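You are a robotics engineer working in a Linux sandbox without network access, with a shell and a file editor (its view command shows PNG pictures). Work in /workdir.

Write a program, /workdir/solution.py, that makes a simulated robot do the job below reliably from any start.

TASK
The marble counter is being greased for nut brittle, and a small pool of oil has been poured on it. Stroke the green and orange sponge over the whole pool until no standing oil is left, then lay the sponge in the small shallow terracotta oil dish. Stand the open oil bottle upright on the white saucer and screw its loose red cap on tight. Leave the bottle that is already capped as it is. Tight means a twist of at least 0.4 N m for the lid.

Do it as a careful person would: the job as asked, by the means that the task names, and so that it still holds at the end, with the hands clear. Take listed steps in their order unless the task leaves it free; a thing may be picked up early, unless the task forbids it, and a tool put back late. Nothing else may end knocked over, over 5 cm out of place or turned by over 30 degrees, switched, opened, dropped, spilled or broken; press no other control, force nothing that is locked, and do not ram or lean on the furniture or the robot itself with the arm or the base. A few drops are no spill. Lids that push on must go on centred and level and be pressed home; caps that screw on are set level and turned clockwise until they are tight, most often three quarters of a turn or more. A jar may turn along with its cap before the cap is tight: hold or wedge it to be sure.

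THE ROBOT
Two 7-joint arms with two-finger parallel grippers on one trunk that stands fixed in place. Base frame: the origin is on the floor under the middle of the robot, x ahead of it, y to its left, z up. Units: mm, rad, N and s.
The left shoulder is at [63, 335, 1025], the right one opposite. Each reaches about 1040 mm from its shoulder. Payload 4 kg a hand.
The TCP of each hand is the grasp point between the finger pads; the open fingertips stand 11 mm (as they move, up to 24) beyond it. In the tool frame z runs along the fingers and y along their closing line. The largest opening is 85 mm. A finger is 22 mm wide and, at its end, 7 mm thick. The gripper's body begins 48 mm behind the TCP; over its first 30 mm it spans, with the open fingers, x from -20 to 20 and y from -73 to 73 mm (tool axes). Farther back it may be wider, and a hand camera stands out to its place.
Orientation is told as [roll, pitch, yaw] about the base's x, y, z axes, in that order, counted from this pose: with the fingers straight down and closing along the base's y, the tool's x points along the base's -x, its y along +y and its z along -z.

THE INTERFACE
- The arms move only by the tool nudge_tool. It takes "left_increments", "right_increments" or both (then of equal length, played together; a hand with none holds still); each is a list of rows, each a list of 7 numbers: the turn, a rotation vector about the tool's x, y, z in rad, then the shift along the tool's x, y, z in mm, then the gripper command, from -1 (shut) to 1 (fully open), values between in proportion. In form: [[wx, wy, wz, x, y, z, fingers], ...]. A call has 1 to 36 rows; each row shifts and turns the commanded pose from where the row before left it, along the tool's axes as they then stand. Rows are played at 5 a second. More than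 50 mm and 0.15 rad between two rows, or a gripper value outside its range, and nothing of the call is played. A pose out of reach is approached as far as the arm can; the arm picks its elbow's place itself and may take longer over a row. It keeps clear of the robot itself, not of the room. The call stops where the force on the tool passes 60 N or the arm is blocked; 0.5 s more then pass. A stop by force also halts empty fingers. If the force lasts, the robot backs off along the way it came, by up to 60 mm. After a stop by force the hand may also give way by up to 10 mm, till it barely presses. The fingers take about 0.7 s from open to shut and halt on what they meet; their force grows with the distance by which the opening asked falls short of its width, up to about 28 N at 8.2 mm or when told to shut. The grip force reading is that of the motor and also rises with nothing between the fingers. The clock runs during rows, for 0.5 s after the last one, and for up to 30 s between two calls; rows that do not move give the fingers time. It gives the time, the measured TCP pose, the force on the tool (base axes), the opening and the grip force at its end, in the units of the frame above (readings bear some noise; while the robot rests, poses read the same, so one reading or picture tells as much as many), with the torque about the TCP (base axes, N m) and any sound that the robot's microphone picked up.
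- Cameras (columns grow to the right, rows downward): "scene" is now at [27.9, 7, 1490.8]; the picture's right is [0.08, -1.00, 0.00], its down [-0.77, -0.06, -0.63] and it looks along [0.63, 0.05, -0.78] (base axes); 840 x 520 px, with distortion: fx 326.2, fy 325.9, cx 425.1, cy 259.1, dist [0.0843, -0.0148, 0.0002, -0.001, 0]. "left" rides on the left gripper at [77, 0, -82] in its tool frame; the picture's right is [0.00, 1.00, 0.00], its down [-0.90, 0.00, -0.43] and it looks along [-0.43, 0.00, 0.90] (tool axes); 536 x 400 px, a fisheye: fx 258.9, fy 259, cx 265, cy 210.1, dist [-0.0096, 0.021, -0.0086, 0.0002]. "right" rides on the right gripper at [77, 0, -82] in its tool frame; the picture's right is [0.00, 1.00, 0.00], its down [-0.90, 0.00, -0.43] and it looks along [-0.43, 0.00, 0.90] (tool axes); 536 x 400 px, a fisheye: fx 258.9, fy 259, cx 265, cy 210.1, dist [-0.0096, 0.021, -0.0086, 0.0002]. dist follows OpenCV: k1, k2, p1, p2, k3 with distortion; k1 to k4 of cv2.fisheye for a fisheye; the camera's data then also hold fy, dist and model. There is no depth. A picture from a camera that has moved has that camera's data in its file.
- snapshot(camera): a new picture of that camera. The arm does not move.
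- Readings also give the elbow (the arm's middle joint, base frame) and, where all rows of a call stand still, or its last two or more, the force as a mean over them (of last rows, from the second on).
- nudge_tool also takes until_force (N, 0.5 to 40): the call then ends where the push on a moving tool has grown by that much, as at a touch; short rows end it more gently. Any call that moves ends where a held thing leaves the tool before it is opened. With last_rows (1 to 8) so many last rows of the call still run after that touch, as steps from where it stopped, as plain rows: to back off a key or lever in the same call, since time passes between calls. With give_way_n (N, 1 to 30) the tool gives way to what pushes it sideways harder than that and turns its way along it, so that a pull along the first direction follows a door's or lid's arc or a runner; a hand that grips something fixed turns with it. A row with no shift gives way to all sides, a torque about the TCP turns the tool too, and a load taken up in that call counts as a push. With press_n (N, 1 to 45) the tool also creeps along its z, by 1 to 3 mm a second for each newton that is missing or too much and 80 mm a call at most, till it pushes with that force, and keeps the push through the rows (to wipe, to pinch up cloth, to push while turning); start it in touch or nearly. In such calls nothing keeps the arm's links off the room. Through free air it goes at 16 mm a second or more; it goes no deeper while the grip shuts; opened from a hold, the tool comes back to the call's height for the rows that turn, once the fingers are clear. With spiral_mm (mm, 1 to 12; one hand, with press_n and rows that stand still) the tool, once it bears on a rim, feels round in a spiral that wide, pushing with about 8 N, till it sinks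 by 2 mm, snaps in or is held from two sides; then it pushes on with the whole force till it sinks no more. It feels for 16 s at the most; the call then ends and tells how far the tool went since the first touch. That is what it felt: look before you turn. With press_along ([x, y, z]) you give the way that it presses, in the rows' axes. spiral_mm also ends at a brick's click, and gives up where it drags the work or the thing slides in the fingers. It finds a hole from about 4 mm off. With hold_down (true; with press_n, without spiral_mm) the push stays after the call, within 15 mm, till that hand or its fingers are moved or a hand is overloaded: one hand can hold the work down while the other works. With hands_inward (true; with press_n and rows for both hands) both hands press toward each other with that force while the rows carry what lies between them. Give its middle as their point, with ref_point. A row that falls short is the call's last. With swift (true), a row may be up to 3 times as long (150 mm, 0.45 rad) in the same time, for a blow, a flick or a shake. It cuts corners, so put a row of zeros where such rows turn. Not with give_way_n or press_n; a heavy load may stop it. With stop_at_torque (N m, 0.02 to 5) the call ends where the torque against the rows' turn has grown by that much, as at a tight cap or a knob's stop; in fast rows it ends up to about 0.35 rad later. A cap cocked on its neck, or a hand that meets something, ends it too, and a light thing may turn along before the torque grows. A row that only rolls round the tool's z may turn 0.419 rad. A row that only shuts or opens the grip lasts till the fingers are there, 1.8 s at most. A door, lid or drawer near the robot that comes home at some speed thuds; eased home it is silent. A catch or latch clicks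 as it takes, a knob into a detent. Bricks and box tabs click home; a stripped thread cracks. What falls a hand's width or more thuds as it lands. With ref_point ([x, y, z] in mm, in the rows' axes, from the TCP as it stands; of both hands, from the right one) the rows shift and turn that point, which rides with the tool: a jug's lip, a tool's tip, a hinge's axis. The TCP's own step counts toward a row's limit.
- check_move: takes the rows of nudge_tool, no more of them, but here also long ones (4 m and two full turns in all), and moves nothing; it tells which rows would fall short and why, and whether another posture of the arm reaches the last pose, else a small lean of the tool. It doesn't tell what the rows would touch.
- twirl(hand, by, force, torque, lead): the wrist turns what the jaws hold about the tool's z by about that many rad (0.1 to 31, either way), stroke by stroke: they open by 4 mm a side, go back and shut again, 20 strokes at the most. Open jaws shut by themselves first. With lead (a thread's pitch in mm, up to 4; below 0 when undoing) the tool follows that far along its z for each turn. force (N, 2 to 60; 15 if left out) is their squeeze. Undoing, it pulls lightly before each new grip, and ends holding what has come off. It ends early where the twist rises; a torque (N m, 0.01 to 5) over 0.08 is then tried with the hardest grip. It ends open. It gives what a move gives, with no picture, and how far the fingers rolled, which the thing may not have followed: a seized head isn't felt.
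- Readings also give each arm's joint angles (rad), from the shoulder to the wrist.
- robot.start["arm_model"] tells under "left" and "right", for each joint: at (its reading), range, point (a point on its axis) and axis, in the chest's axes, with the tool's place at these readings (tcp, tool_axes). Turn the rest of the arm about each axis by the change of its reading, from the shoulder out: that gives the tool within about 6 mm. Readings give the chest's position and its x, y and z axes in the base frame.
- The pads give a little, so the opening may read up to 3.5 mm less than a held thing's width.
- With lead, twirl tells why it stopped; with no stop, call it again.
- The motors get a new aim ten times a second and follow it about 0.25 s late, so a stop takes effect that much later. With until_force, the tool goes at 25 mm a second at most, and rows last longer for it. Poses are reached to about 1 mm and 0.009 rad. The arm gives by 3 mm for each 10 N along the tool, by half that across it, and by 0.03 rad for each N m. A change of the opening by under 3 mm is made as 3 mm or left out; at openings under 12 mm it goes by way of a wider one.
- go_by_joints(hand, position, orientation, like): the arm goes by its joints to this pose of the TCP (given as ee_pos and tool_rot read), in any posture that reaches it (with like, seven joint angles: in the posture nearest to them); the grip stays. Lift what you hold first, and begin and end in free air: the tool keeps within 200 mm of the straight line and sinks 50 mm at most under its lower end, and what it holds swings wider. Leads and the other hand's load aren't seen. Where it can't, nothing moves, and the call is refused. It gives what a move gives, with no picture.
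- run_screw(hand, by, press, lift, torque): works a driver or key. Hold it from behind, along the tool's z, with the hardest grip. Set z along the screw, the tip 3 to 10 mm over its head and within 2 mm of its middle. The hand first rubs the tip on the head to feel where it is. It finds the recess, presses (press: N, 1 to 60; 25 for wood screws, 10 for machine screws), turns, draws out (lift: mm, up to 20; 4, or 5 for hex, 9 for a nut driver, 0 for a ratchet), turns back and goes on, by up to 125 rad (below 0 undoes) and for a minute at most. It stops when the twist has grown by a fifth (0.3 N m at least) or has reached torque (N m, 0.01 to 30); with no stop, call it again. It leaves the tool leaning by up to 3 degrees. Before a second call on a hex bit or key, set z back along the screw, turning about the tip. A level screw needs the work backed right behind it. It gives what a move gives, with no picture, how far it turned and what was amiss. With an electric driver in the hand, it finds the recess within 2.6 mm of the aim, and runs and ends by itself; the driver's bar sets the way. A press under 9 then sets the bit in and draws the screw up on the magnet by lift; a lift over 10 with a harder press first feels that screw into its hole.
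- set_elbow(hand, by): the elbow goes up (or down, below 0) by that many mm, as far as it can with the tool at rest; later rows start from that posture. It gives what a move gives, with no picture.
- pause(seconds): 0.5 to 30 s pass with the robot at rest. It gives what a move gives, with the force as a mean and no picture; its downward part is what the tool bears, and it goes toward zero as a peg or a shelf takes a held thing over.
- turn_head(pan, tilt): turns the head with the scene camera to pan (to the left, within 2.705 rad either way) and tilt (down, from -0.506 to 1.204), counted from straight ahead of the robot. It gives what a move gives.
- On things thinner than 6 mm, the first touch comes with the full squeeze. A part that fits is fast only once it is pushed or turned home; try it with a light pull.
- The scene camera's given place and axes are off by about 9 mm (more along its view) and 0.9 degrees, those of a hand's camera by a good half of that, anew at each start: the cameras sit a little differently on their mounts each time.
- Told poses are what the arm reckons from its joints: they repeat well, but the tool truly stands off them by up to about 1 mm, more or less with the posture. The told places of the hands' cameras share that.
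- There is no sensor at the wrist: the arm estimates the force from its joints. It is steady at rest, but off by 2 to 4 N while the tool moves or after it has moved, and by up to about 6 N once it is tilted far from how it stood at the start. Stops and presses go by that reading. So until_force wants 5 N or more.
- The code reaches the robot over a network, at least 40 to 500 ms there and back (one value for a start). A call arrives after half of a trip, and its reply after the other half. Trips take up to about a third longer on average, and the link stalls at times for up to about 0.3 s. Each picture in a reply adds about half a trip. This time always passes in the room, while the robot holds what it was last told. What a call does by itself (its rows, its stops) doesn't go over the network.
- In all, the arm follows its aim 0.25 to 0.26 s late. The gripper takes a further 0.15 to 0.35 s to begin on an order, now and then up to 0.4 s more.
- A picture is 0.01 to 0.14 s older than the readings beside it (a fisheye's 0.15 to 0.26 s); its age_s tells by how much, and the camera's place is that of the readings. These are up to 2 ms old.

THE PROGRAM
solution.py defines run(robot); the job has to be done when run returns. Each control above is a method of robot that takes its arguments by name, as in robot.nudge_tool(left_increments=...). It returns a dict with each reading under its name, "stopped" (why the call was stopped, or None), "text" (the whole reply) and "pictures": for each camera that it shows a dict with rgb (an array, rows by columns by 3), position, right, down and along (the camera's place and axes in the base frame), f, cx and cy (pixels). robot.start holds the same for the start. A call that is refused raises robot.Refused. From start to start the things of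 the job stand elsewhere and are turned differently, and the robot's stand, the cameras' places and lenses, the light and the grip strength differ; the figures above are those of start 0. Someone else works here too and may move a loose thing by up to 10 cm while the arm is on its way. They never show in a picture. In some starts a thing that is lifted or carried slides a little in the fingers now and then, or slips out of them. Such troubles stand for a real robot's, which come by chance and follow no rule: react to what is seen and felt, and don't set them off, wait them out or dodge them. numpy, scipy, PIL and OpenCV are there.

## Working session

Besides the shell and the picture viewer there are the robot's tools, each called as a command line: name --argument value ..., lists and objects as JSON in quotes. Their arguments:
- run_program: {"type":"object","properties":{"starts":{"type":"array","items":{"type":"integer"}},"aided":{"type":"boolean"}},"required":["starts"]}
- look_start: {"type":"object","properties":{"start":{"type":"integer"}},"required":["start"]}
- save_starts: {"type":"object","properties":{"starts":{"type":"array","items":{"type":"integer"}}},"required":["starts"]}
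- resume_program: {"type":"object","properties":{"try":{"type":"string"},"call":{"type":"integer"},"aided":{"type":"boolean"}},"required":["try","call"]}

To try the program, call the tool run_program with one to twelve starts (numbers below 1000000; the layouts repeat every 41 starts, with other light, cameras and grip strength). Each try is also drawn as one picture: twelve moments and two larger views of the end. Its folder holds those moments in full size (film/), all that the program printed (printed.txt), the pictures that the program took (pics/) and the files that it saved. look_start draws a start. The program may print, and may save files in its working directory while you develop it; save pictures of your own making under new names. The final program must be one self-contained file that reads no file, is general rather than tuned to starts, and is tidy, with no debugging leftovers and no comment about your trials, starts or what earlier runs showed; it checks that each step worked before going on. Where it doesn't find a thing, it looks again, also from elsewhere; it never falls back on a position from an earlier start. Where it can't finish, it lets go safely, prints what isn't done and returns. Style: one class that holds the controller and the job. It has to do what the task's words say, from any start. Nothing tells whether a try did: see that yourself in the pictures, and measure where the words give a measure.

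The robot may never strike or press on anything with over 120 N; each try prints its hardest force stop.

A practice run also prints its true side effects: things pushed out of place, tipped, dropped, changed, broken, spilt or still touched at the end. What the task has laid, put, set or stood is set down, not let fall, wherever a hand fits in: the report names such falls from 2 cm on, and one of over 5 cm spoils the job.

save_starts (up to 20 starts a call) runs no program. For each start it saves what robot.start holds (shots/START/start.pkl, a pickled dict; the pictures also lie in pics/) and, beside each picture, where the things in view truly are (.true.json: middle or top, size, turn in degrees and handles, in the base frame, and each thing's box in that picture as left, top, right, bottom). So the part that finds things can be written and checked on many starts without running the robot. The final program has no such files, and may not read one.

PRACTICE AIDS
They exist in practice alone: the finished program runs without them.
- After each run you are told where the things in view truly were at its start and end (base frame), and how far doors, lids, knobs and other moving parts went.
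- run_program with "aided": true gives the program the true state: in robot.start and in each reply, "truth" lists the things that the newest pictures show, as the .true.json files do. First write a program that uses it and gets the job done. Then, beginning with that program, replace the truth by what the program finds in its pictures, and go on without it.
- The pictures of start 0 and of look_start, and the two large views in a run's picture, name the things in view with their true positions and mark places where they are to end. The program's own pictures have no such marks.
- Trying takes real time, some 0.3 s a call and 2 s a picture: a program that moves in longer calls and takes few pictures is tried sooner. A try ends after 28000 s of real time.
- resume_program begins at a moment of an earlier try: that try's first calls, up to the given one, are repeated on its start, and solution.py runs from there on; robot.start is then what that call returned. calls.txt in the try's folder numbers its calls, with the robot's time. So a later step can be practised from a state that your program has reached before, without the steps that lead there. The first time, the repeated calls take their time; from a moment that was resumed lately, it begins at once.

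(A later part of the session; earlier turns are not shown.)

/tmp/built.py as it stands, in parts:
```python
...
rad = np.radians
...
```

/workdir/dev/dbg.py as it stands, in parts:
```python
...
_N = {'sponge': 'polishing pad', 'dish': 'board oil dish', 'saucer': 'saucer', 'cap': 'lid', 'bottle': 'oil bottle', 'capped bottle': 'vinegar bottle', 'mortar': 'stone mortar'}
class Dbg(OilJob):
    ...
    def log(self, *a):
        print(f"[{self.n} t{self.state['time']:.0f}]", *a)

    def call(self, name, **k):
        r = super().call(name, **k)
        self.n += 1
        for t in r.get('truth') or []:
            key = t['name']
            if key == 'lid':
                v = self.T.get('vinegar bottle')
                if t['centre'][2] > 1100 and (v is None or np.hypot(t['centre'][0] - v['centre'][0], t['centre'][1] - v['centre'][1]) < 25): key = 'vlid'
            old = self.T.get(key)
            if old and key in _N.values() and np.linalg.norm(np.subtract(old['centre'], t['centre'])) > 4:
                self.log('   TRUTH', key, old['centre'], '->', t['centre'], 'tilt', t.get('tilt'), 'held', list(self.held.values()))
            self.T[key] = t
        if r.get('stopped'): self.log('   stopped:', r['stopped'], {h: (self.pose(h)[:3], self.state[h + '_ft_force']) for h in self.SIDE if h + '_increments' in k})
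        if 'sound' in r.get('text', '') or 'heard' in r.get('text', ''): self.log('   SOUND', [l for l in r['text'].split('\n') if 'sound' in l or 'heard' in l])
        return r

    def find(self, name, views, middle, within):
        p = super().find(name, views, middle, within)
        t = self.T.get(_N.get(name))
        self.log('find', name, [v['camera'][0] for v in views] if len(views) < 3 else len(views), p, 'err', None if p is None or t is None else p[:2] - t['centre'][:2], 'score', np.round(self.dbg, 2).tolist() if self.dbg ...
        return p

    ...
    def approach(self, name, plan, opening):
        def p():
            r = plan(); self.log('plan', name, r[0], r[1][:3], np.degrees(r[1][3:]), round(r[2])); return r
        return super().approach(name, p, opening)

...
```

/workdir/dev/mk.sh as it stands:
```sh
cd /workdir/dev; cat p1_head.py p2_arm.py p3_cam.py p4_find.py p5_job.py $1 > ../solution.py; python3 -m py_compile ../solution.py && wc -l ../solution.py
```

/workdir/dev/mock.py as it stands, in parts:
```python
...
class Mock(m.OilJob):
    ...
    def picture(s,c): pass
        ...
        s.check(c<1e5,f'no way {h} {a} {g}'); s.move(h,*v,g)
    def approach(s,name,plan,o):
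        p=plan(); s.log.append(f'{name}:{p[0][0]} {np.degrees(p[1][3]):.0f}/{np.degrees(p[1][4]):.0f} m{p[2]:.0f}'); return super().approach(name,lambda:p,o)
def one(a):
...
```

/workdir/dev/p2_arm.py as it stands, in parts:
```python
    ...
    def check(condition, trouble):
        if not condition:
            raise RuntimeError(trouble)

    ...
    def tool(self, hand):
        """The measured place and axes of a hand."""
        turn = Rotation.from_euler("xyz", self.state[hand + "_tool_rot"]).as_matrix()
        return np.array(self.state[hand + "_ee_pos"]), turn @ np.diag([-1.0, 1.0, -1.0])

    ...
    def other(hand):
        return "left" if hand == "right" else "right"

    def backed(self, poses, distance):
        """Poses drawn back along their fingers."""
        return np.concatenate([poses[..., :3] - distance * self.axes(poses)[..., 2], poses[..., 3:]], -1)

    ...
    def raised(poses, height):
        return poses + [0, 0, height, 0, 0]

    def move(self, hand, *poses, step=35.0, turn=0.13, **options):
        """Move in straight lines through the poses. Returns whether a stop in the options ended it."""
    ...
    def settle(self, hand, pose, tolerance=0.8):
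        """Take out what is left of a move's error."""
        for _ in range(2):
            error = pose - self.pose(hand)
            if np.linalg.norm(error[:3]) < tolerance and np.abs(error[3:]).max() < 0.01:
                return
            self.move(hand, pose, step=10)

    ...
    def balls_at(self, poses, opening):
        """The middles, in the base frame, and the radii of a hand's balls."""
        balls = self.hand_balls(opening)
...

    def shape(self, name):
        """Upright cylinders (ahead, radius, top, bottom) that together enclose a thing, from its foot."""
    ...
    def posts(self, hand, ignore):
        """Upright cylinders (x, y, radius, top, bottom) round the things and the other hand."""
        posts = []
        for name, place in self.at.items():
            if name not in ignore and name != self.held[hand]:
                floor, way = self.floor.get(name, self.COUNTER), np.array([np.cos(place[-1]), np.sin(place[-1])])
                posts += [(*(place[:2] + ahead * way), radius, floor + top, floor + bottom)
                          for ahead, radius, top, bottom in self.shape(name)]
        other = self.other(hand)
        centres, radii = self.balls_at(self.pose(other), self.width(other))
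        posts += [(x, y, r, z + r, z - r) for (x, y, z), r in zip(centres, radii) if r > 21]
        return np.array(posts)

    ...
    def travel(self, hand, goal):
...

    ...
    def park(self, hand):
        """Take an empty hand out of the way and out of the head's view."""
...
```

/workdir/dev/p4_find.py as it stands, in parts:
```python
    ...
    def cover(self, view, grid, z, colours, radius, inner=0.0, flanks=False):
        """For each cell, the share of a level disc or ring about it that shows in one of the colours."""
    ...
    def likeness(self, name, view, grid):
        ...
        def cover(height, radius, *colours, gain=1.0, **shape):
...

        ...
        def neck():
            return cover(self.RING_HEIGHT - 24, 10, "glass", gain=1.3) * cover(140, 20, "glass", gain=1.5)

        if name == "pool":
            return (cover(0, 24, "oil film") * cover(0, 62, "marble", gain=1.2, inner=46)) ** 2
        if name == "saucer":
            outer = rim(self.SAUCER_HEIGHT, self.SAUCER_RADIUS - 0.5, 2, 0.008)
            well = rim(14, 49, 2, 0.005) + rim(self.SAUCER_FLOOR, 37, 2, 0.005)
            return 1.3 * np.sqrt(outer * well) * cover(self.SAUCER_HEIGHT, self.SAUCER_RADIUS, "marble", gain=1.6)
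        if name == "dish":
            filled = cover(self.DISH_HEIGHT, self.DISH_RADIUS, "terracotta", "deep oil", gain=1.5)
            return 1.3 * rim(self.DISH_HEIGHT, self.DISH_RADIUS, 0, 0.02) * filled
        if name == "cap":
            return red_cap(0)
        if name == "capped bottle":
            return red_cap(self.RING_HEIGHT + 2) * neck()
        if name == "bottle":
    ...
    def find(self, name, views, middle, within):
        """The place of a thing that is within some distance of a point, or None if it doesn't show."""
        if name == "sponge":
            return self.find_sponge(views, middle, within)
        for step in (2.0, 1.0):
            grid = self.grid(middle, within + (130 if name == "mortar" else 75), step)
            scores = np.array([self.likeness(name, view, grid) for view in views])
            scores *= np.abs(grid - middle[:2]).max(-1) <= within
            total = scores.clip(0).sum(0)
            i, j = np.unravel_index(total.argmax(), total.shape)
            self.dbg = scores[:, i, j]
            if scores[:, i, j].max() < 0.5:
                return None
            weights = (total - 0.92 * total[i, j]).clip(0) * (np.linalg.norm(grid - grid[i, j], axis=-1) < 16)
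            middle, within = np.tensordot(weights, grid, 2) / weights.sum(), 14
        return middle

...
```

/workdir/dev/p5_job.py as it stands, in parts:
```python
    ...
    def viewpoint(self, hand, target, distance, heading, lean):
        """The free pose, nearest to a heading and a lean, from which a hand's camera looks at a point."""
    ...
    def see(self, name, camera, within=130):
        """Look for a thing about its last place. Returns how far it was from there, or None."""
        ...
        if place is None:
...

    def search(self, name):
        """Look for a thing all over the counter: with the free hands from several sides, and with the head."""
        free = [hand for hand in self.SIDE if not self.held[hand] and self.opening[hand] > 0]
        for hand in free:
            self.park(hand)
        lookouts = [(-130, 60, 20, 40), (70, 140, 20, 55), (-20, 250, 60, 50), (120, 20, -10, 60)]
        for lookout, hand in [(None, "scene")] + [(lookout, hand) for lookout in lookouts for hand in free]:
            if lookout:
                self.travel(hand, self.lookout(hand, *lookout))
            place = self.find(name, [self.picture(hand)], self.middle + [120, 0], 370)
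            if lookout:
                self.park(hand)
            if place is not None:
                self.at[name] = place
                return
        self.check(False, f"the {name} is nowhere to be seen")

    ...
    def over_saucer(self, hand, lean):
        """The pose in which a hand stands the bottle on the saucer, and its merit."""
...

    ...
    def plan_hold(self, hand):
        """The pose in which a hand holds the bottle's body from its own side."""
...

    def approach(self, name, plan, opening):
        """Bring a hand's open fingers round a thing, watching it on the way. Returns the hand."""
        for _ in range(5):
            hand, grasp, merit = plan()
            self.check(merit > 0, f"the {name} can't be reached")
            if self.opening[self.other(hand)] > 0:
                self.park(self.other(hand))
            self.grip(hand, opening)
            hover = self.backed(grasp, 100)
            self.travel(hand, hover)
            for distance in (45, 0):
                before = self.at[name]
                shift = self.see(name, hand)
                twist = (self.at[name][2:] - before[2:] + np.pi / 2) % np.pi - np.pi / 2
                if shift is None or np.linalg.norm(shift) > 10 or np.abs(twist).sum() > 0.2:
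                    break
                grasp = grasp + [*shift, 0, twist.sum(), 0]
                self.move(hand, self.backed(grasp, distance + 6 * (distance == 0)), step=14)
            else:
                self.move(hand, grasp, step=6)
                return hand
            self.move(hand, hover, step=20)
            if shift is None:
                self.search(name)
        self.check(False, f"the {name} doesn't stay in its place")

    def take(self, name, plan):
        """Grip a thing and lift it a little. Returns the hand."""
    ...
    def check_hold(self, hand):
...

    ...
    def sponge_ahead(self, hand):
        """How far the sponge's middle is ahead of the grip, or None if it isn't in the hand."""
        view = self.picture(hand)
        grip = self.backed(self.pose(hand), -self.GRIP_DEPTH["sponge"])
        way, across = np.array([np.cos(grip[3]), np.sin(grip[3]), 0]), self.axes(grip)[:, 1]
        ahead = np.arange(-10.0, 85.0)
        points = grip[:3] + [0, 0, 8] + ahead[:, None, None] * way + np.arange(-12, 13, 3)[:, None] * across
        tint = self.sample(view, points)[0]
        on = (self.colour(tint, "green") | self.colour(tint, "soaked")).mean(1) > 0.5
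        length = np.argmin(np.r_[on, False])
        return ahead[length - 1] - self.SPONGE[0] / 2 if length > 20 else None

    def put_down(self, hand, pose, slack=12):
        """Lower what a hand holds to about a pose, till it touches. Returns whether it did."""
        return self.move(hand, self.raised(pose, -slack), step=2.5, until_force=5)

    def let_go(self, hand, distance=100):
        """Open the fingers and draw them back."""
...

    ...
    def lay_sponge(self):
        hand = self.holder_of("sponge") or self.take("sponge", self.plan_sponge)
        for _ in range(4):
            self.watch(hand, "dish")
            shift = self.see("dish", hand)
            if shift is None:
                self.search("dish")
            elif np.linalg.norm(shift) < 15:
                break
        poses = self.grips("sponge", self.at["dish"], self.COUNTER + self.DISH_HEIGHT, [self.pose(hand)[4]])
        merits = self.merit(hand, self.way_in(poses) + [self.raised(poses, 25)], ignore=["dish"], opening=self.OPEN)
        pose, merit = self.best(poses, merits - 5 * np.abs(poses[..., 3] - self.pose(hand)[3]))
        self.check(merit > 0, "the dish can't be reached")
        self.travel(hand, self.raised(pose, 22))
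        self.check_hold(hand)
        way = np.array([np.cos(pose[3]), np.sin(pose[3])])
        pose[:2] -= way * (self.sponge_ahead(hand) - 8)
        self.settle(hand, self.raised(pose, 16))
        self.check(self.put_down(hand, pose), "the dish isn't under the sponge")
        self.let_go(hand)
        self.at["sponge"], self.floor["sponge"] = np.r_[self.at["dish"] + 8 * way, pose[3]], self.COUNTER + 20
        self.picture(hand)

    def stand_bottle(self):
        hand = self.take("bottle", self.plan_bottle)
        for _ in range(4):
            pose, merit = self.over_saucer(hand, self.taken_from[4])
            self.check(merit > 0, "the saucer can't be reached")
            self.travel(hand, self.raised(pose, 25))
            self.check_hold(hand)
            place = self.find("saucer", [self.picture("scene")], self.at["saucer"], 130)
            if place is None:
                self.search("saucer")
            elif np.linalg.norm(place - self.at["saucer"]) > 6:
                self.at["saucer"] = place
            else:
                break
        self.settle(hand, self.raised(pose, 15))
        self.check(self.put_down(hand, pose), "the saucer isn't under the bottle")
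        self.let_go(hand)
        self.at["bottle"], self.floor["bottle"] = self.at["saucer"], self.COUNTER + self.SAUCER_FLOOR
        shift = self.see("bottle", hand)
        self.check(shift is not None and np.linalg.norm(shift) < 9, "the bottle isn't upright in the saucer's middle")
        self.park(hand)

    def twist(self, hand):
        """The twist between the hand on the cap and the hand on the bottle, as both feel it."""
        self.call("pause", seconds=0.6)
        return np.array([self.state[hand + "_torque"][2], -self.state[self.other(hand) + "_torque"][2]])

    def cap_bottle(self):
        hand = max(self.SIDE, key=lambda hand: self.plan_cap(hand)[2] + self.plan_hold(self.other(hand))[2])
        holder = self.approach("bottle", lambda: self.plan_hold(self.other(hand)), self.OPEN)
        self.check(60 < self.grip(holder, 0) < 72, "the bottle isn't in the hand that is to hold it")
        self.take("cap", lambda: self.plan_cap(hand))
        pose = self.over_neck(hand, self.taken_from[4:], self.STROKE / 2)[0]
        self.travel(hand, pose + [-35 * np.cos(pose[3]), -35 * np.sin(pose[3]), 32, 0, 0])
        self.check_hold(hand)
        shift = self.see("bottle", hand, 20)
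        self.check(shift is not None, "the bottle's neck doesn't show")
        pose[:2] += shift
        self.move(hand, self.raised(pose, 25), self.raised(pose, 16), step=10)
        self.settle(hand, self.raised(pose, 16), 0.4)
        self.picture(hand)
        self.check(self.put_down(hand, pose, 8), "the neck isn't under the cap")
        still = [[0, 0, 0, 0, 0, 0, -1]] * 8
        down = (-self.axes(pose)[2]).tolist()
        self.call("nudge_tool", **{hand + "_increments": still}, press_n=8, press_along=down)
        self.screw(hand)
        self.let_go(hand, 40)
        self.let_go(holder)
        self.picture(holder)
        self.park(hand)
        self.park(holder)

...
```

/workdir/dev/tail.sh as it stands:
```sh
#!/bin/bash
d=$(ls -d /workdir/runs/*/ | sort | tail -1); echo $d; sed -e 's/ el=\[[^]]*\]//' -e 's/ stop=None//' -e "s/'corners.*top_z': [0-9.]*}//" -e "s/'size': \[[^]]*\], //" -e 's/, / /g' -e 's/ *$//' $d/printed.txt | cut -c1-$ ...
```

```bash
cd /workdir; sh dev/tail.sh 230 | head -150
```

```text
/workdir/runs/013_start0/
[5 t11] find pool ['s'] [443.2 110.2] err None score [0.9]
[5 t11] find sponge ['s'] [563.4  -5.2   1.4] err [-11.6  -1.2] score [3.56]
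[5 t11] find dish ['s'] [652.9 135.5] err [-18.1  -7.5] score [0.94]
[5 t11] find saucer ['s'] [407.7 -43.2] err [-7.3  1.8] score [1.28]
[5 t11] find cap ['s'] [704.7 -51. ] err None score [0.83]
[13 t24] find bottle ['l' 'r'] [752.7  23.3] err [-0.3 -5.7] score [1.11 0.17]
[13 t24] find capped bottle ['l' 'r'] [836.6 133.3] err [-0.4 -2.7] score [0.9 0.74]
[13 t24] find mortar ['l' 'r'] [922.7 -20.9] err [-2.3 -5.9] score [0.82 0.83]
[25 t44] calib left True [ 0.6  0.6  3.5 -0.1 -1.5 -3.5]
[38 t69] calib right True [ 1.  -3.5 -1.2  1.   1.1 -3.7]
[39 t73] find pool 8 [447. 111.] err None score [0.94 0.97 0.97 0.98 0.96 0.97 0.97 0.95]
[39 t73] find sponge 8 [574.3  -4.5   1.4] err [-0.7 -0.5] score [3.65]
[39 t73] find dish 8 [667.8 142. ] err [-3.2 -1. ] score [1.05 0.77 0.39 0.24 1.04 1.11 1.04 0.01]
[39 t73] find saucer 8 [416.7 -46.5] err [ 1.7 -1.5] score [0.86 1.31 1.1 0.45 0.5 1.05 1.33 0.17]
[39 t73] find cap 8 [720.9 -47.4] err [0.9 2.6] score [0.87 0.55 0.91 0.0 0.84 0.0 0.0 0.0]
[39 t73] find bottle ['l' 'r'] [754.5  27.6] err [ 1.5 -1.4] score [1.06 0.65]
[39 t73] find capped bottle ['l' 'r'] [837.9 136.1] err [0.9 0.1] score [0.89 0.82]
[39 t73] find mortar ['l' 'r'] [926.7 -16.4] err [ 1.7 -1.4] score [0.88 1.04]
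[39 t73] head [ 6.8 -2.3 -9.8  1.7 -2.2 -3.2] pestle [ 950.  -103.3   -1.3]
[39 t73] plan sponge left [574.9  -0.8 962.3] [-100.3   20. ] 209
[40 t76] grip left 85.0 -> 85.1 F 0.1 [ 329.3  401.  1238.6]
[43 t80] find sponge ['l'] [575.1  -4.7   1.4] err [ 0.1 -0.7] score [5.37]
[46 t83] find sponge ['l'] [574.5  -4.1   1.4] err [-0.5 -0.1] score [5.38]
[49 t87] grip left 44.0 -> 46.5 F 5.6 [576.1   0.2 965.6]
[50 t88]    TRUTH polishing pad [575.0 -5.0 946.0] -> [575.0 -5.0 952.0] tilt None held ['sponge' None]
[52 t89] sponge ahead 4.0
[53 t94]    TRUTH polishing pad [575.0 -5.0 952.0] -> [485.0 138.0 975.0] tilt None held ['sponge' None]
[54 t95]    TRUTH polishing pad [485.0 138.0 975.0] -> [486.0 138.0 949.0] tilt None held ['sponge' None]
[55 t102]    TRUTH polishing pad [486.0 138.0 949.0] -> [401.0 103.0 975.0] tilt None held ['sponge' None]
[56 t106]    TRUTH polishing pad [401.0 103.0 975.0] -> [556.0 130.0 1002.0] tilt None held ['sponge' None]
[58 t107] sponge ahead 4.0
[60 t108] oil cells 0
[61 t116]    TRUTH polishing pad [556.0 131.0 1002.0] -> [583.0 71.0 1002.0] tilt None held ['sponge' None]
[63 t117] sponge ahead 3.0
[65 t118] find dish ['l'] [669.7 142. ] err [-1.3 -1. ] score [1.1]
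[66 t121]    TRUTH polishing pad [583.0 71.0 1002.0] -> [671.0 144.0 983.0] tilt None held ['sponge' None]
[68 t122] sponge ahead 3.0
[70 t124] sponge ahead 3.0
[71 t124]    TRUTH polishing pad [671.0 144.0 983.0] -> [674.0 147.0 978.0] tilt None held ['sponge' None]
[72 t127]    TRUTH polishing pad [674.0 147.0 978.0] -> [675.0 147.0 966.0] tilt None held ['sponge' None]
[72 t127]    stopped: stopped in row 9 (left hand): the force on the tool changed by as much as was asked; the commanded pose now lies on the row's line as far along as the tool got {'left': (array([670.8 142.9 985.8]) [2.0 -2.8 2
[72 t127] put_down sponge True [ 0.3 -0.1  1.5]
[73 t129] grip left 85.0 -> 85.1 F 0.3 [670.7 142.9 985.5]
[76 t132] plan bottle left [ 754.5   27.6 1112. ] [-30.  66.] 187
[77 t136] grip left 54.0 -> 54.5 F 0.2 [ 648.6  116.2 1079.1]
[80 t142] find bottle ['l'] [751.9  29.2] err [-1.1  0.2] score [1.13]
[83 t144] find bottle ['l'] [752.3  28.3] err [-0.7 -0.7] score [1.03]
[86 t148] grip left 0.0 -> 26.1 F 27.7 [ 752.    28.8 1112.6]
[87 t150]    TRUTH oil bottle [753.0 29.0 1029.0] -> [753.0 29.0 1040.0] tilt 0 held ['bottle' None]
[88 t157]    TRUTH oil bottle [753.0 29.0 1040.0] -> [417.0 -46.0 1059.0] tilt 0 held ['bottle' None]
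[90 t158] find saucer ['s'] [404.1 -36.7] err [-10.9   8.3] score [0.63]
[91 t161]    TRUTH oil bottle [417.0 -46.0 1059.0] -> [405.0 -37.0 1059.0] tilt 0 held ['bottle' None]
[93 t162] find saucer ['s'] None err None score [0.37]
[95 t163] find saucer ['s'] [753.5 393.5] err [338.5 438.5] score [0.67]
[96 t171]    TRUTH oil bottle [405.0 -37.0 1059.0] -> [754.0 394.0 1059.0] tilt 0 held ['bottle' None]
[98 t172] find saucer ['s'] [627.6 513.1] err [212.6 558.1] score [0.59]
[99 t176]    TRUTH oil bottle [753.0 394.0 1058.0] -> [633.0 512.0 1059.0] tilt 4 held ['bottle' None]
[101 t177] find saucer ['s'] [753.5 393.2] err [338.5 438.2] score [0.58]
[102 t178]    TRUTH oil bottle [634.0 512.0 1058.0] -> [635.0 512.0 1051.0] tilt 4 held ['bottle' None]
[104 t180]    stopped: stopped in row 3 (left hand): the force on the tool changed by as much as was asked; the commanded pose now lies on the row's line as far along as the tool got {'left': (array([ 628.6  513.4 1134.6]) [-1.1 -
[104 t180] put_down bottle True [ 1.   0.3 17.6]
[105 t182]    TRUTH oil bottle [635.0 513.0 1051.0] -> [566.0 508.0 1009.0] tilt 64 held [None None]
[105 t182] grip left 54.0 -> 54.1 F 0.0 [ 627.4  513.3 1134.9]
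[108 t185] find bottle ['l'] None err None score [0.06]
While standing the bottle on the saucer: the bottle isn't upright in the saucer's middle.
[109 t187] grip left 85.0 -> 85.1 F 0.0 [ 536.7  513.4 1175.3]
[111 t192] plan bottle left [ 753.5  393.2 1117. ] [-30.  66.] 187
[112 t196] grip left 54.0 -> 54.1 F 0.1 [ 329.4  401.5 1240.8]
[115 t201] find bottle ['l'] None err None score [0.1]
[119 t206] find bottle ['s'] None err None score [0.44]
[122 t210] find bottle ['l'] None err None score [0.46]
[126 t217] find bottle ['r'] None err None score [0.28]
[130 t225] find bottle ['l'] None err None score [0.36]
[134 t234] find bottle ['r'] None err None score [0.33]
[138 t243] find bottle ['l'] None err None score [0.3]
[142 t250] find bottle ['r'] None err None score [0.49]
[146 t259] find bottle ['l'] None err None score [0.32]
[150 t270] find bottle ['r'] None err None score [0.28]
While standing the bottle on the saucer: the bottle is nowhere to be seen.
[151 t276] plan bottle left [ 753.5  393.2 1117. ] [-30.  66.] 187
[152 t280] grip left 54.0 -> 54.1 F 0.0 [ 330.5  400.4 1238.9]
[155 t284] find bottle ['l'] None err None score [0.1]
[159 t289] find bottle ['s'] None err None score [0.45]
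[162 t293] find bottle ['l'] None err None score [0.44]
[166 t300] find bottle ['r'] None err None score [0.43]
[170 t309] find bottle ['l'] None err None score [0.33]
[174 t318] find bottle ['r'] None err None score [0.36]
[178 t326] find bottle ['l'] None err None score [0.38]
[182 t333] find bottle ['r'] None err None score [0.5]
[186 t342] find bottle ['l'] None err None score [0.39]
[190 t353] find bottle ['r'] None err None score [0.24]
While standing the bottle on the saucer: the bottle is nowhere to be seen.
[191 t359] plan bottle left [ 753.5  393.2 1117. ] [-30.  66.] 187
[192 t362] grip left 54.0 -> 54.1 F 0.0 [ 330.3  400.1 1238.2]
[195 t366] find bottle ['l'] None err None score [0.07]
[199 t371] find bottle ['s'] None err None score [0.45]
[202 t375] find bottle ['l'] None err None score [0.42]
[206 t383] find bottle ['r'] None err None score [0.5]
[210 t391] find bottle ['l'] None err None score [0.28]
[214 t400] find bottle ['r'] None err None score [0.4]
[218 t408] find bottle ['l'] None err None score [0.37]
[222 t415] find bottle ['r'] None err None score [0.37]
[226 t424] find bottle ['l'] None err None score [0.35]
[230 t435] find bottle ['r'] None err None score [0.28]
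While standing the bottle on the saucer: the bottle is nowhere to be seen.
Not done: standing the bottle on the saucer screwing the cap on
```

View /workdir/runs/013_start0/film.png

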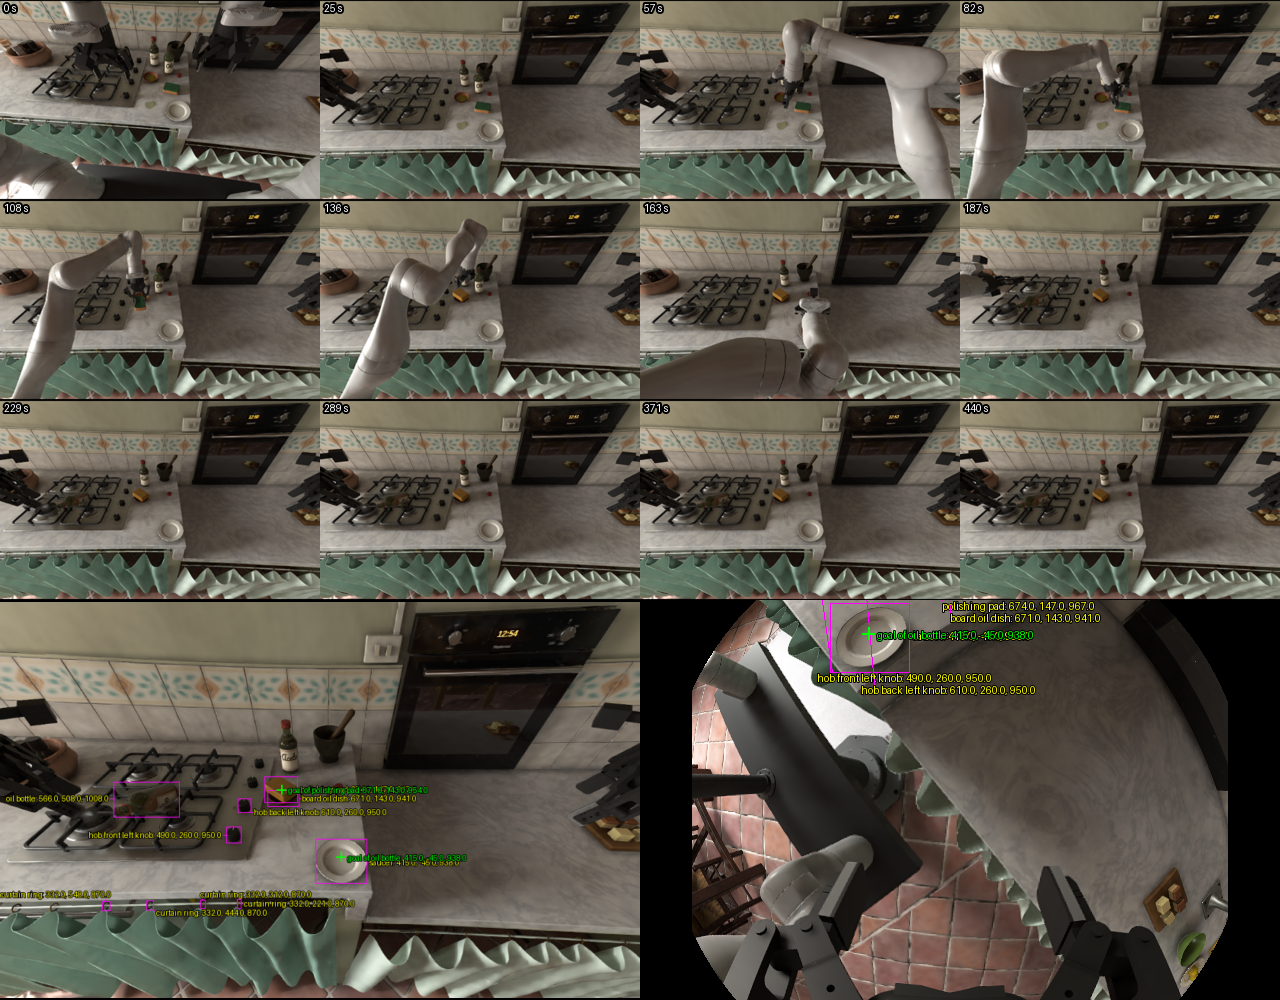

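```bash
cd /workdir/dev; python3 - <<'E'
s=open('p2_arm.py').read()
a=s.index("        posts = []\n        for name, place in self.at.items():"); b=s.index("        centres, radii = self.balls_at(self.pose(other)")
s=s[:a]+'''        posts, other = [], self.other(hand)
        for name, place in self.at.items():
            if name not in ignore and name != self.held[hand]:
                floor = self.floor.get(name, self.COUNTER)
                if name == self.held[other]:
                    grip = self.backed(self.pose(other), -self.GRIP_DEPTH[name])
                    place, floor = grip[[0, 1, 3]], grip[2] - self.GRIP_HEIGHT[name]
                way = np.array([np.cos(place[-1]), np.sin(place[-1])])
                posts += [(*(place[:2] + ahead * way), radius, floor + top, floor + bottom)
                          for ahead, radius, top, bottom in self.shape(name)]
'''+s[b:]
open('p2_arm.py','w').write(s)

s=open('p4_find.py').read()
s=s.replace('''            return 1.3 * np.sqrt(outer * well) * cover(self.SAUCER_HEIGHT, self.SAUCER_RADIUS, "marble", gain=1.6)''','''            white = cover(self.SAUCER_HEIGHT, self.SAUCER_RADIUS, "marble", gain=1.4, inner=36)
            return 1.15 * np.sqrt(outer * well) * white**2''')
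s=s.replace("max() < 0.5:","max() < 0.55:")
open('p4_find.py','w').write(s)

s=open('p5_job.py').read()
s=s.replace('''        """Look for a thing all over the counter: with the free hands from several sides, and with the head."""
''','''        """Look for a thing with the head, and with the free hands from several sides.

        Only what may have fallen, or wasn't seen yet, is looked for all over the counter.
        """
        anywhere = name in ("cap", "sponge") or name not in self.at
        region = (self.middle + [100, -50], 370) if anywhere else (self.at[name], 140)
''').replace("self.find(name, [self.picture(hand)], self.middle + [120, 0], 370)","self.find(name, [self.picture(hand)], *region)")
s=s.replace('''        """Lower what a hand holds to about a pose, till it touches. Returns whether it did."""
        return self.move(hand, self.raised(pose, -slack), step=2.5, until_force=5)''','''        """Lower what a hand holds till it touches. Returns whether it did so near the pose's height."""
        touched = self.move(hand, self.raised(pose, -slack), step=2.5, until_force=5)
        return touched and self.pose(hand)[2] < pose[2] + slack''')
s=s.replace("return ahead[length - 1] - self.SPONGE[0] / 2 if","return ahead[length - 1] - self.SPONGE[0] / 2 - 3 if")
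s=s.replace("pose[:2] -= way * (self.sponge_ahead(hand) - 8)","pose[:2] -= way * self.sponge_ahead(hand)").replace('self.at["dish"] + 8 * way','self.at["dish"]')
a=s.index("    def stand_bottle(self"); b=s.index("    def twist(self")
s=s[:a]+'''    def stand_bottle(self):
        hand = self.take("bottle", self.plan_bottle)
        watcher = self.other(hand)
        for _ in range(5):
            pose, merit = self.over_saucer(hand, self.taken_from[4])
            self.check(merit > 0, "the saucer can't be reached")
            self.travel(hand, self.raised(pose, 30))
            self.check_hold(hand)
            self.travel(watcher, self.viewpoint(watcher, (*self.at["saucer"], self.COUNTER), 310,
                                                self.SIDE[hand] * rad(85), rad(60)))
            shift = self.see("saucer", watcher)
            if shift is not None and np.linalg.norm(shift) < 12:
                break
            self.park(watcher)
            if shift is None:
                self.search("saucer")
        else:
            self.check(False, "the saucer doesn't stay in its place")
        pose[:2] += shift
        self.picture(hand)
        self.settle(hand, self.raised(pose, 18))
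        self.check(self.put_down(hand, pose), "the saucer isn't under the bottle")
        self.let_go(hand)
        self.at["bottle"], self.floor["bottle"] = self.at["saucer"], self.COUNTER + self.SAUCER_FLOOR
        shift = self.see("bottle", hand)
        self.check(shift is not None and np.linalg.norm(shift) < 9, "the bottle isn't upright in the saucer's middle")
        self.park(watcher)
        self.park(hand)

'''+s[b:]
open('p5_job.py','w').write(s)
s=open('dbg.py').read()
s=s.replace("if old and key in _N.values() and","if old and key in _N.values() and key not in [_N.get(h) for h in self.held.values()] and")
s=s.replace("r['stopped'], {h: (self.pose(h)[:3], self.state[h + '_ft_force']) for h in self.SIDE if h + '_increments' in k})","r['stopped'][:150].replace('stopped in ', ''), [self.state[h + '_ft_force'] for h in self.SIDE if h + '_increments' in k])")
s=s.replace("            self.T[key] = t\n","""            self.T[key] = t
            for h, nm in self.held.items():
                if nm and _N[nm] == key:
                    rel = np.r_[self.tool(h)[1].T @ (np.array(t['centre']) - self.tool(h)[0]), t.get('tilt') or 0]
                    if self.rel is None or np.abs(rel - self.rel).max() > 2.5: self.log('   INHAND', nm, rel, 'at', t['centre']); self.rel = rel
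""").replace("    T = {}\n","    T = {}\n    rel = None\n")
open('dbg.py','w').write(s)
E
export OMP_NUM_THREADS=1 OPENBLAS_NUM_THREADS=1; python3 ev.py saucer;  python3 mock.py 0 0 1 10 17 11 13; sh mk.sh dbg.py
```

```text
saucer [(0.64, '8', 'rightfar', [758, 308]), (0.63, '6', 'left0', [754, 396]), (0.62, '9', 'rightfar', [702, 352]), (0.61, '1', 'right0', [522, 292])]
   0   -7.4,  2.0(1.14) |   1.7, -1.7(0.78 1.15 0.87 0.34) |   1.5, -0.7(0.16 1.07 1.18 0.01)
   1    8.1, -0.2(1.03) |   2.0, -0.6(0.33 1.05 1.01 0.13) |   1.2,  0.3(0.15 0.94 1.14 0.04)
   17  24.8, -4.2(1.14) |  -0.2, -0.6(1.15 0.63 0.11 1.10) |   3.2, -0.5(0.53 1.11 1.22 0.15)
   6   -2.6,  2.3(1.11) |   1.3, -1.1(0.79 1.16 0.91 0.39) |   2.2, -0.1(0.19 1.09 1.15 0.00)
   8    3.5,  7.9(1.09) |   3.2, -1.1(0.39 1.16 1.08 0.16) |   4.2, -2.5(0.12 1.02 1.18 0.01)
   9  -16.1, 11.0(1.12) |   1.8,  1.1(0.82 0.93 0.52 0.45) |   1.0,  2.4(0.18 0.98 1.01 0.00)
0 b[753.  29.] 8s sponge:l -101/15 m209 bottle:l -30/66 m187 [bottle room18 up44 c572] bottle:r 90/80 m144 cap:l -20/18 m140 screw 0/9 m123
1 b[830.  12.] 10s sponge:l -100/10 m217 bottle:l -30/51 m155 [bottle room18 up71 c1867] bottle:l -30/80 m121 cap:r 0/0 m179 screw 90/0 m129
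10 b[739. 123.] 8s sponge:r 2/15 m202 bottle:r -5/66 m187 [bottle room18 up40 c628] bottle:r 90/80 m144 cap:l -30/30 m133 screw 0/24 m110
17 b[ 811. -111.] 8s sponge:r 47/25 m219 bottle:r 0/66 m187 [bottle room18 up38 c660] bottle:l -80/80 m119 cap:r 10/15 m153 screw 80/3 m127
11 b[685. -20.] 8s sponge:l 7/0 m216 bottle:l -5/66 m187 [bottle room18 up45 c587] bottle:l -110/80 m118 cap:r 0/3 m180 screw 120/0 m131
13 b[960.  60.] 6s sponge:r 50/25 m219 bottle:r 30/87 m147 [bottle room12 up158 c2270] bottle:r 90/80 m144 cap:l -30/18 m145 screw -10/15 m120
1104 ../solution.py
```

run_program --starts '[0]' --aided true

```text
start 0: the program ran to its end; ended at 403 s after 262 calls; force stops 0; side effects: none; picture: runs/014_start0/film.png
truly, at the start (base frame, mm): polishing pad middle [575.0, -4.0, 946.0]; board oil dish middle [671.0, 143.0, 941.0], turned 88.0 degrees; oil bottle middle [753.0, 29.0, 1029.0], turned -67.0 degrees; saucer middle [415.0, -45.0, 938.0], turned -90.0 degrees; hob front left knob middle [490.0, 260.0, 950.0], turned to 0.0 degrees (shut 0.0, open 160.0); curtain ring middle [332.0, 221.0, 870.0], slid to 0.0 (shut 0.0, open 160.0); curtain ring middle [332.0, 312.0, 870.0], slid to 0.0 (shut 0.0, open 241.0); hob back left knob middle [610.0, 260.0, 950.0], turned to 0.0 degrees (shut 0.0, open 160.0); curtain ring middle [332.0, 444.0, 870.0], slid to 0.0 (shut 0.0, open 321.0)
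truly, at the end (base frame, mm): polishing pad middle [670.0, 143.0, 968.0]; board oil dish middle [671.0, 143.0, 941.0], turned 88.0 degrees; oil bottle middle [415.0, -47.0, 1034.0], turned -37.0 degrees; saucer middle [415.0, -45.0, 938.0], turned -90.0 degrees; hob front left knob middle [490.0, 260.0, 950.0], turned to 0.0 degrees (shut 0.0, open 160.0); curtain ring middle [332.0, 444.0, 870.0], slid to 0.0 (shut 0.0, open 321.0); curtain ring middle [332.0, 312.0, 870.0], slid to 0.0 (shut 0.0, open 241.0); curtain ring middle [332.0, 548.0, 870.0], slid to 0.0 (shut 0.0, open 401.0); curtain ring middle [332.0, 221.0, 870.0], slid to 0.0 (shut 0.0, open 160.0); hob back left knob middle [610.0, 260.0, 950.0], turned to 0.0 degrees (shut 0.0, open 160.0)
truly, parts that move: hob front left knob turns from 0 (shut) to 160 (open) degrees: 0 at the start, 0 to 0 on the way, 0 at the end; curtain ring slides from 0 (shut) to 160 (open) mm: 0 at the start, 0 to 0 on the way, 0 at the end; curtain ring slides from 0 (shut) to 241 (open) mm: 0 at the start, 0 to 0 on the way, 0 at the end; hob back left knob turns from 0 (shut) to 160 (open) degrees: 0 at the start, 0 to 0 on the way, 0 at the end; curtain ring slides from 0 (shut) to 321 (open) mm: 0 at the start, 0 to 0 on the way, 0 at the end; curtain ring slides from 0 (shut) to 401 (open) mm: 0 at the start, 0 to 0 on the way, 0 at the end; hob back right knob turns from 0 (shut) to 160 (open) degrees: 0 at the start, 0 to 0 on the way, 0 at the end; hob front right knob turns from 0 (shut) to 160 (open) degrees: 0 at the start, 0 to 0 on the way, 0 at the end
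```

```bash
cd /workdir; sh dev/tail.sh 200 | tail -n +21 | head -110
```

```text
[39 t71] plan sponge left [574.7  -2.3 962.6] [-100.3   15. ] 209
[40 t74] grip left 85.0 -> 85.1 F 0.1 [ 330.2  399.3 1240.3]
[43 t79] find sponge ['l'] [574.9  -4.7   1.4] err [-0.1 -0.7] score [5.66]
[46 t82] find sponge ['l'] [574.8  -3.9   1.4] err [-0.2  0.1] score [5.97]
[49 t86] grip left 44.0 -> 45.9 F 6.7 [575.8  -1.  965.1]
[50 t87]    INHAND sponge [-1.8  0.4 23.1  0. ] at [574.0 -5.0 952.0]
[52 t88] sponge ahead 1.0
[58 t106] sponge ahead 1.0
[60 t107] oil cells 0
[63 t115] sponge ahead 1.0
[65 t117] find dish ['l'] [669.5 142.2] err [-1.5 -0.8] score [1.13]
[68 t121] sponge ahead 1.0
[70 t122] sponge ahead 1.0
[73 t127]    INHAND sponge [-1.   0.2 19.6  0. ] at [671.0 143.0 966.0]
[73 t127]    stopped: row 10 (left hand): the force on the tool changed by as much as was asked; the commanded pose now lies on the row's line as far along as t [[2.8 -2.5 3.0]]
[73 t127] put_down sponge True [1.  0.6 0.5]
[74 t129] grip left 85.0 -> 85.1 F 0.1 [667.5 140.1 983.9]
[77 t132] plan bottle left [ 754.3   27.6 1112. ] [-30.  66.] 187
[78 t137] grip left 54.0 -> 54.5 F 0.1 [ 650.2  118.8 1081. ]
[81 t142] find bottle ['l'] [752.1  29.3] err [-0.9  0.3] score [1.14]
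[84 t145] find bottle ['l'] [752.1  28.7] err [-0.9 -0.3] score [1.03]
[87 t150] grip left 0.0 -> 26.4 F 27.7 [ 752.3   29.3 1111.8]
[88 t152]    INHAND bottle [-74.6  -0.2  34.7   0. ] at [754.0 28.0 1041.0]
[92 t162] find saucer ['r'] [414.6 -46.5] err [-0.4 -1.5] score [0.65]
[96 t168]    stopped: row 10 (left hand): the force on the tool changed by as much as was asked; the commanded pose now lies on the row's line as far along as t [[-0.6 -1.5 3.4]]
[96 t168] put_down bottle True [-0.2  0.2 -0.6]
[97 t169] grip left 54.0 -> 54.5 F 0.0 [ 414.4  -46.2 1116.4]
[100 t173] find bottle ['l'] [413.9 -47.9] err [-1.1 -0.9] score [0.92]
[102 t179] plan bottle right [ 413.9  -47.9 1001. ] [90. 80.] 144
[103 t180] grip right 85.0 -> 85.1 F 0.1 [ 330.2 -400.2 1240.1]
[106 t184] find bottle ['r'] None err None score [0.07]
[110 t190] find bottle ['s'] [416.4 -48.7] err [ 1.4 -1.7] score [0.94]
[110 t190] plan bottle right [ 416.4  -48.7 1001. ] [90. 80.] 144
[111 t191] grip right 85.0 -> 85.1 F 0.0 [ 328.9 -400.2 1239.4]
[114 t195] find bottle ['r'] None err None score [0.07]
[118 t201] find bottle ['s'] [416.5 -48.6] err [ 1.5 -1.6] score [0.97]
[118 t201] plan bottle right [ 416.5  -48.6 1001. ] [90. 80.] 144
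[119 t202] grip right 85.0 -> 85.1 F 0.1 [ 331.  -399.6 1240.3]
[122 t206] find bottle ['r'] None err None score [0.1]
[126 t211] find bottle ['s'] [416.5 -48.5] err [ 1.5 -1.5] score [0.96]
[126 t211] plan bottle right [ 416.5  -48.5 1001. ] [90. 80.] 144
[127 t213] grip right 85.0 -> 85.1 F 0.1 [ 328.4 -399.6 1240.4]
[130 t217] find bottle ['r'] None err None score [0.11]
[134 t222] find bottle ['s'] [416.6 -48.6] err [ 1.6 -1.6] score [0.96]
[134 t222] plan bottle right [ 416.6  -48.6 1001. ] [90. 80.] 144
[135 t224] grip right 85.0 -> 85.1 F 0.2 [ 329.1 -399.2 1240.8]
[138 t228] find bottle ['r'] None err None score [0.08]
[142 t233] find bottle ['s'] [416.5 -48.5] err [ 1.5 -1.5] score [0.97]
While screwing the cap on: the bottle doesn't stay in its place.
[142 t233] plan bottle right [ 416.5  -48.5 1001. ] [90. 80.] 144
[143 t235] grip right 85.0 -> 85.1 F 0.1 [ 329.3 -400.3 1238.4]
[146 t239] find bottle ['r'] None err None score [0.09]
[150 t245] find bottle ['s'] [416.5 -48.6] err [ 1.5 -1.6] score [0.97]
[150 t245] plan bottle right [ 416.5  -48.6 1001. ] [90. 80.] 144
[151 t247] grip right 85.0 -> 85.1 F 0.1 [ 331.1 -400.5 1240.3]
[154 t252] find bottle ['r'] None err None score [0.05]
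[158 t257] find bottle ['s'] [416.4 -48.6] err [ 1.4 -1.6] score [0.97]
[158 t257] plan bottle right [ 416.4  -48.6 1001. ] [90. 80.] 144
[159 t258] grip right 85.0 -> 85.1 F 0.3 [ 329.6 -400.5 1240.4]
[162 t262] find bottle ['r'] None err None score [0.11]
[166 t268] find bottle ['s'] [416.4 -48.7] err [ 1.4 -1.7] score [0.97]
[166 t268] plan bottle right [ 416.4  -48.7 1001. ] [90. 80.] 144
[167 t269] grip right 85.0 -> 85.1 F 0.1 [ 330.5 -401.  1238.9]
[170 t273] find bottle ['r'] None err None score [0.06]
[174 t279] find bottle ['s'] [416.4 -48.7] err [ 1.4 -1.7] score [0.98]
[174 t279] plan bottle right [ 416.4  -48.7 1001. ] [90. 80.] 144
[175 t280] grip right 85.0 -> 85.1 F 0.2 [ 331.  -400.5 1239.6]
[178 t284] find bottle ['r'] None err None score [0.08]
[182 t290] find bottle ['s'] [416.4 -48.6] err [ 1.4 -1.6] score [0.97]
While screwing the cap on: the bottle doesn't stay in its place.
[182 t290] plan bottle right [ 416.4  -48.6 1001. ] [90. 80.] 144
[183 t293] grip right 85.0 -> 85.1 F 0.0 [ 328.9 -399.9 1239.7]
[186 t297] find bottle ['r'] None err None score [0.08]
[190 t302] find bottle ['s'] [416.3 -48.8] err [ 1.3 -1.8] score [0.96]
[190 t302] plan bottle right [ 416.3  -48.8 1001. ] [90. 80.] 144
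[191 t304] grip right 85.0 -> 85.1 F 0.0 [ 330.9 -399.3 1240. ]
[194 t308] find bottle ['r'] None err None score [0.11]
[198 t313] find bottle ['s'] [416.3 -48.6] err [ 1.3 -1.6] score [0.98]
[198 t313] plan bottle right [ 416.3  -48.6 1001. ] [90. 80.] 144
[199 t315] grip right 85.0 -> 85.1 F 0.0 [ 330.5 -400.9 1238.6]
[202 t319] find bottle ['r'] None err None score [0.06]
[206 t324] find bottle ['s'] [416.4 -48.6] err [ 1.4 -1.6] score [0.97]
[206 t324] plan bottle right [ 416.4  -48.6 1001. ] [90. 80.] 144
[207 t325] grip right 85.0 -> 85.1 F 0.0 [ 328.5 -398.9 1241.2]
[210 t330] find bottle ['r'] None err None score [0.08]
[214 t335] find bottle ['s'] [416.3 -48.7] err [ 1.3 -1.7] score [0.96]
[214 t335] plan bottle right [ 416.3  -48.7 1001. ] [90. 80.] 144
[215 t338] grip right 85.0 -> 85.1 F 0.1 [ 331.5 -399.6 1241.2]
[218 t342] find bottle ['r'] None err None score [0.09]
[222 t347] find bottle ['s'] [416.3 -48.6] err [ 1.3 -1.6] score [0.96]
While screwing the cap on: the bottle doesn't stay in its place.
[222 t347] plan bottle right [ 416.3  -48.6 1001. ] [90. 80.] 144
[223 t348] grip right 85.0 -> 85.1 F 0.0 [ 331.5 -400.3 1240.3]
[226 t353] find bottle ['r'] None err None score [0.1]
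[230 t359] find bottle ['s'] [416.5 -48.7] err [ 1.5 -1.7] score [0.98]
[230 t359] plan bottle right [ 416.5  -48.7 1001. ] [90. 80.] 144
[231 t361] grip right 85.0 -> 85.1 F 0.1 [ 329.3 -399.5 1240.7]
[234 t365] find bottle ['r'] None err None score [0.05]
[238 t370] find bottle ['s'] [416.5 -48.6] err [ 1.5 -1.6] score [0.97]
[238 t370] plan bottle right [ 416.5  -48.6 1001. ] [90. 80.] 144
[239 t371] grip right 85.0 -> 85.1 F 0.0 [ 331.3 -400.8 1239.6]
[242 t376] find bottle ['r'] None err None score [0.09]
[246 t381] find bottle ['s'] [416.4 -48.6] err [ 1.4 -1.6] score [0.96]
[246 t381] plan bottle right [ 416.4  -48.6 1001. ] [90. 80.] 144
[247 t382] grip right 85.0 -> 85.1 F 0.1 [ 330.5 -400.5 1239.6]
[250 t386] find bottle ['r'] None err None score [0.07]
[254 t392] find bottle ['s'] [416.4 -48.6] err [ 1.4 -1.6] score [0.96]
[254 t392] plan bottle right [ 416.4  -48.6 1001. ] [90. 80.] 144
[255 t393] grip right 85.0 -> 85.1 F 0.1 [ 329.4 -400.2 1239.4]
[258 t397] find bottle ['r'] None err None score [0.08]
```

```bash
cd /workdir/dev; python3 - <<'E'
s=open('p4_find.py').read()
s=s.replace('''            white = cover(self.SAUCER_HEIGHT, self.SAUCER_RADIUS, "marble", gain=1.4, inner=36)
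            return 1.15 * np.sqrt(outer * well) * white**2''','''            white = cover(self.SAUCER_HEIGHT, self.SAUCER_RADIUS, "marble", gain=1.6, inner=36)
            return 1.25 * np.sqrt(outer * well) * white''')
open('p4_find.py','w').write(s)
s=open('p5_job.py').read()
s=s.replace('''    def approach(self, name, plan, opening):
        """Bring a hand's open fingers round a thing, watching it on the way. Returns the hand."""''','''    def post(self, hand, name, height, distance):
        """Put a hand on its own side of a thing, to watch it while the other hand works there."""
        target = (*self.at[name][:2], self.floor.get(name, self.COUNTER) + height)
        self.travel(hand, self.viewpoint(hand, target, distance, -self.SIDE[hand] * rad(85), rad(60)))

    def approach(self, name, plan, opening, watcher=None):
        """Bring a hand's open fingers round a thing, watching it on the way. Returns the hand."""''')
s=s.replace('''            self.travel(hand, hover)
            for distance in (45, 0):
                before = self.at[name]
                shift = self.see(name, hand)''','''            self.travel(hand, hover)
            if watcher:
                self.post(watcher, name, self.RING_HEIGHT, 240)
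            for distance in (45, 0):
                before = self.at[name]
                shift = self.see(name, watcher or hand)''')
s=s.replace('''            self.travel(watcher, self.viewpoint(watcher, (*self.at["saucer"], self.COUNTER), 310,
                                                self.SIDE[hand] * rad(85), rad(60)))
''','''            self.post(watcher, "saucer", 0, 310)
''')
s=s.replace("lambda: self.plan_hold(self.other(hand)), self.OPEN)","lambda: self.plan_hold(self.other(hand)), self.OPEN, hand)")
s=s.replace('''        self.park(watcher)
        self.park(hand)

    def twist''','''        self.park(hand)
        self.park(watcher)

    def twist''')
open('p5_job.py','w').write(s)
s=open('dbg.py').read()
s=s.replace("def approach(self, name, plan, opening):","def approach(self, name, plan, *a):").replace("super().approach(name, p, opening)","super().approach(name, p, *a)")
open('dbg.py','w').write(s)
s=open('mock.py').read()
s=s.replace("def approach(s,name,plan,o):","def approach(s,name,plan,*o):").replace("lambda:p,o)","lambda:p,*o)")
open('mock.py','w').write(s)
E
export OMP_NUM_THREADS=1 OPENBLAS_NUM_THREADS=1; python3 mock.py 0 0 1 ; sh mk.sh dbg.py
```

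```text
0 b[753.  29.] 9s sponge:l -101/15 m209 bottle:l -30/66 m187 [bottle room18 up44 c572] bottle:r 90/80 m144 cap:l -20/18 m140 screw 0/9 m123
1 b[830.  12.] 12s sponge:l -100/10 m217 bottle:l -30/51 m155 [bottle room18 up71 c1867] bottle:l -30/80 m121 cap:r 0/0 m179 screw 90/0 m129
1110 ../solution.py
```

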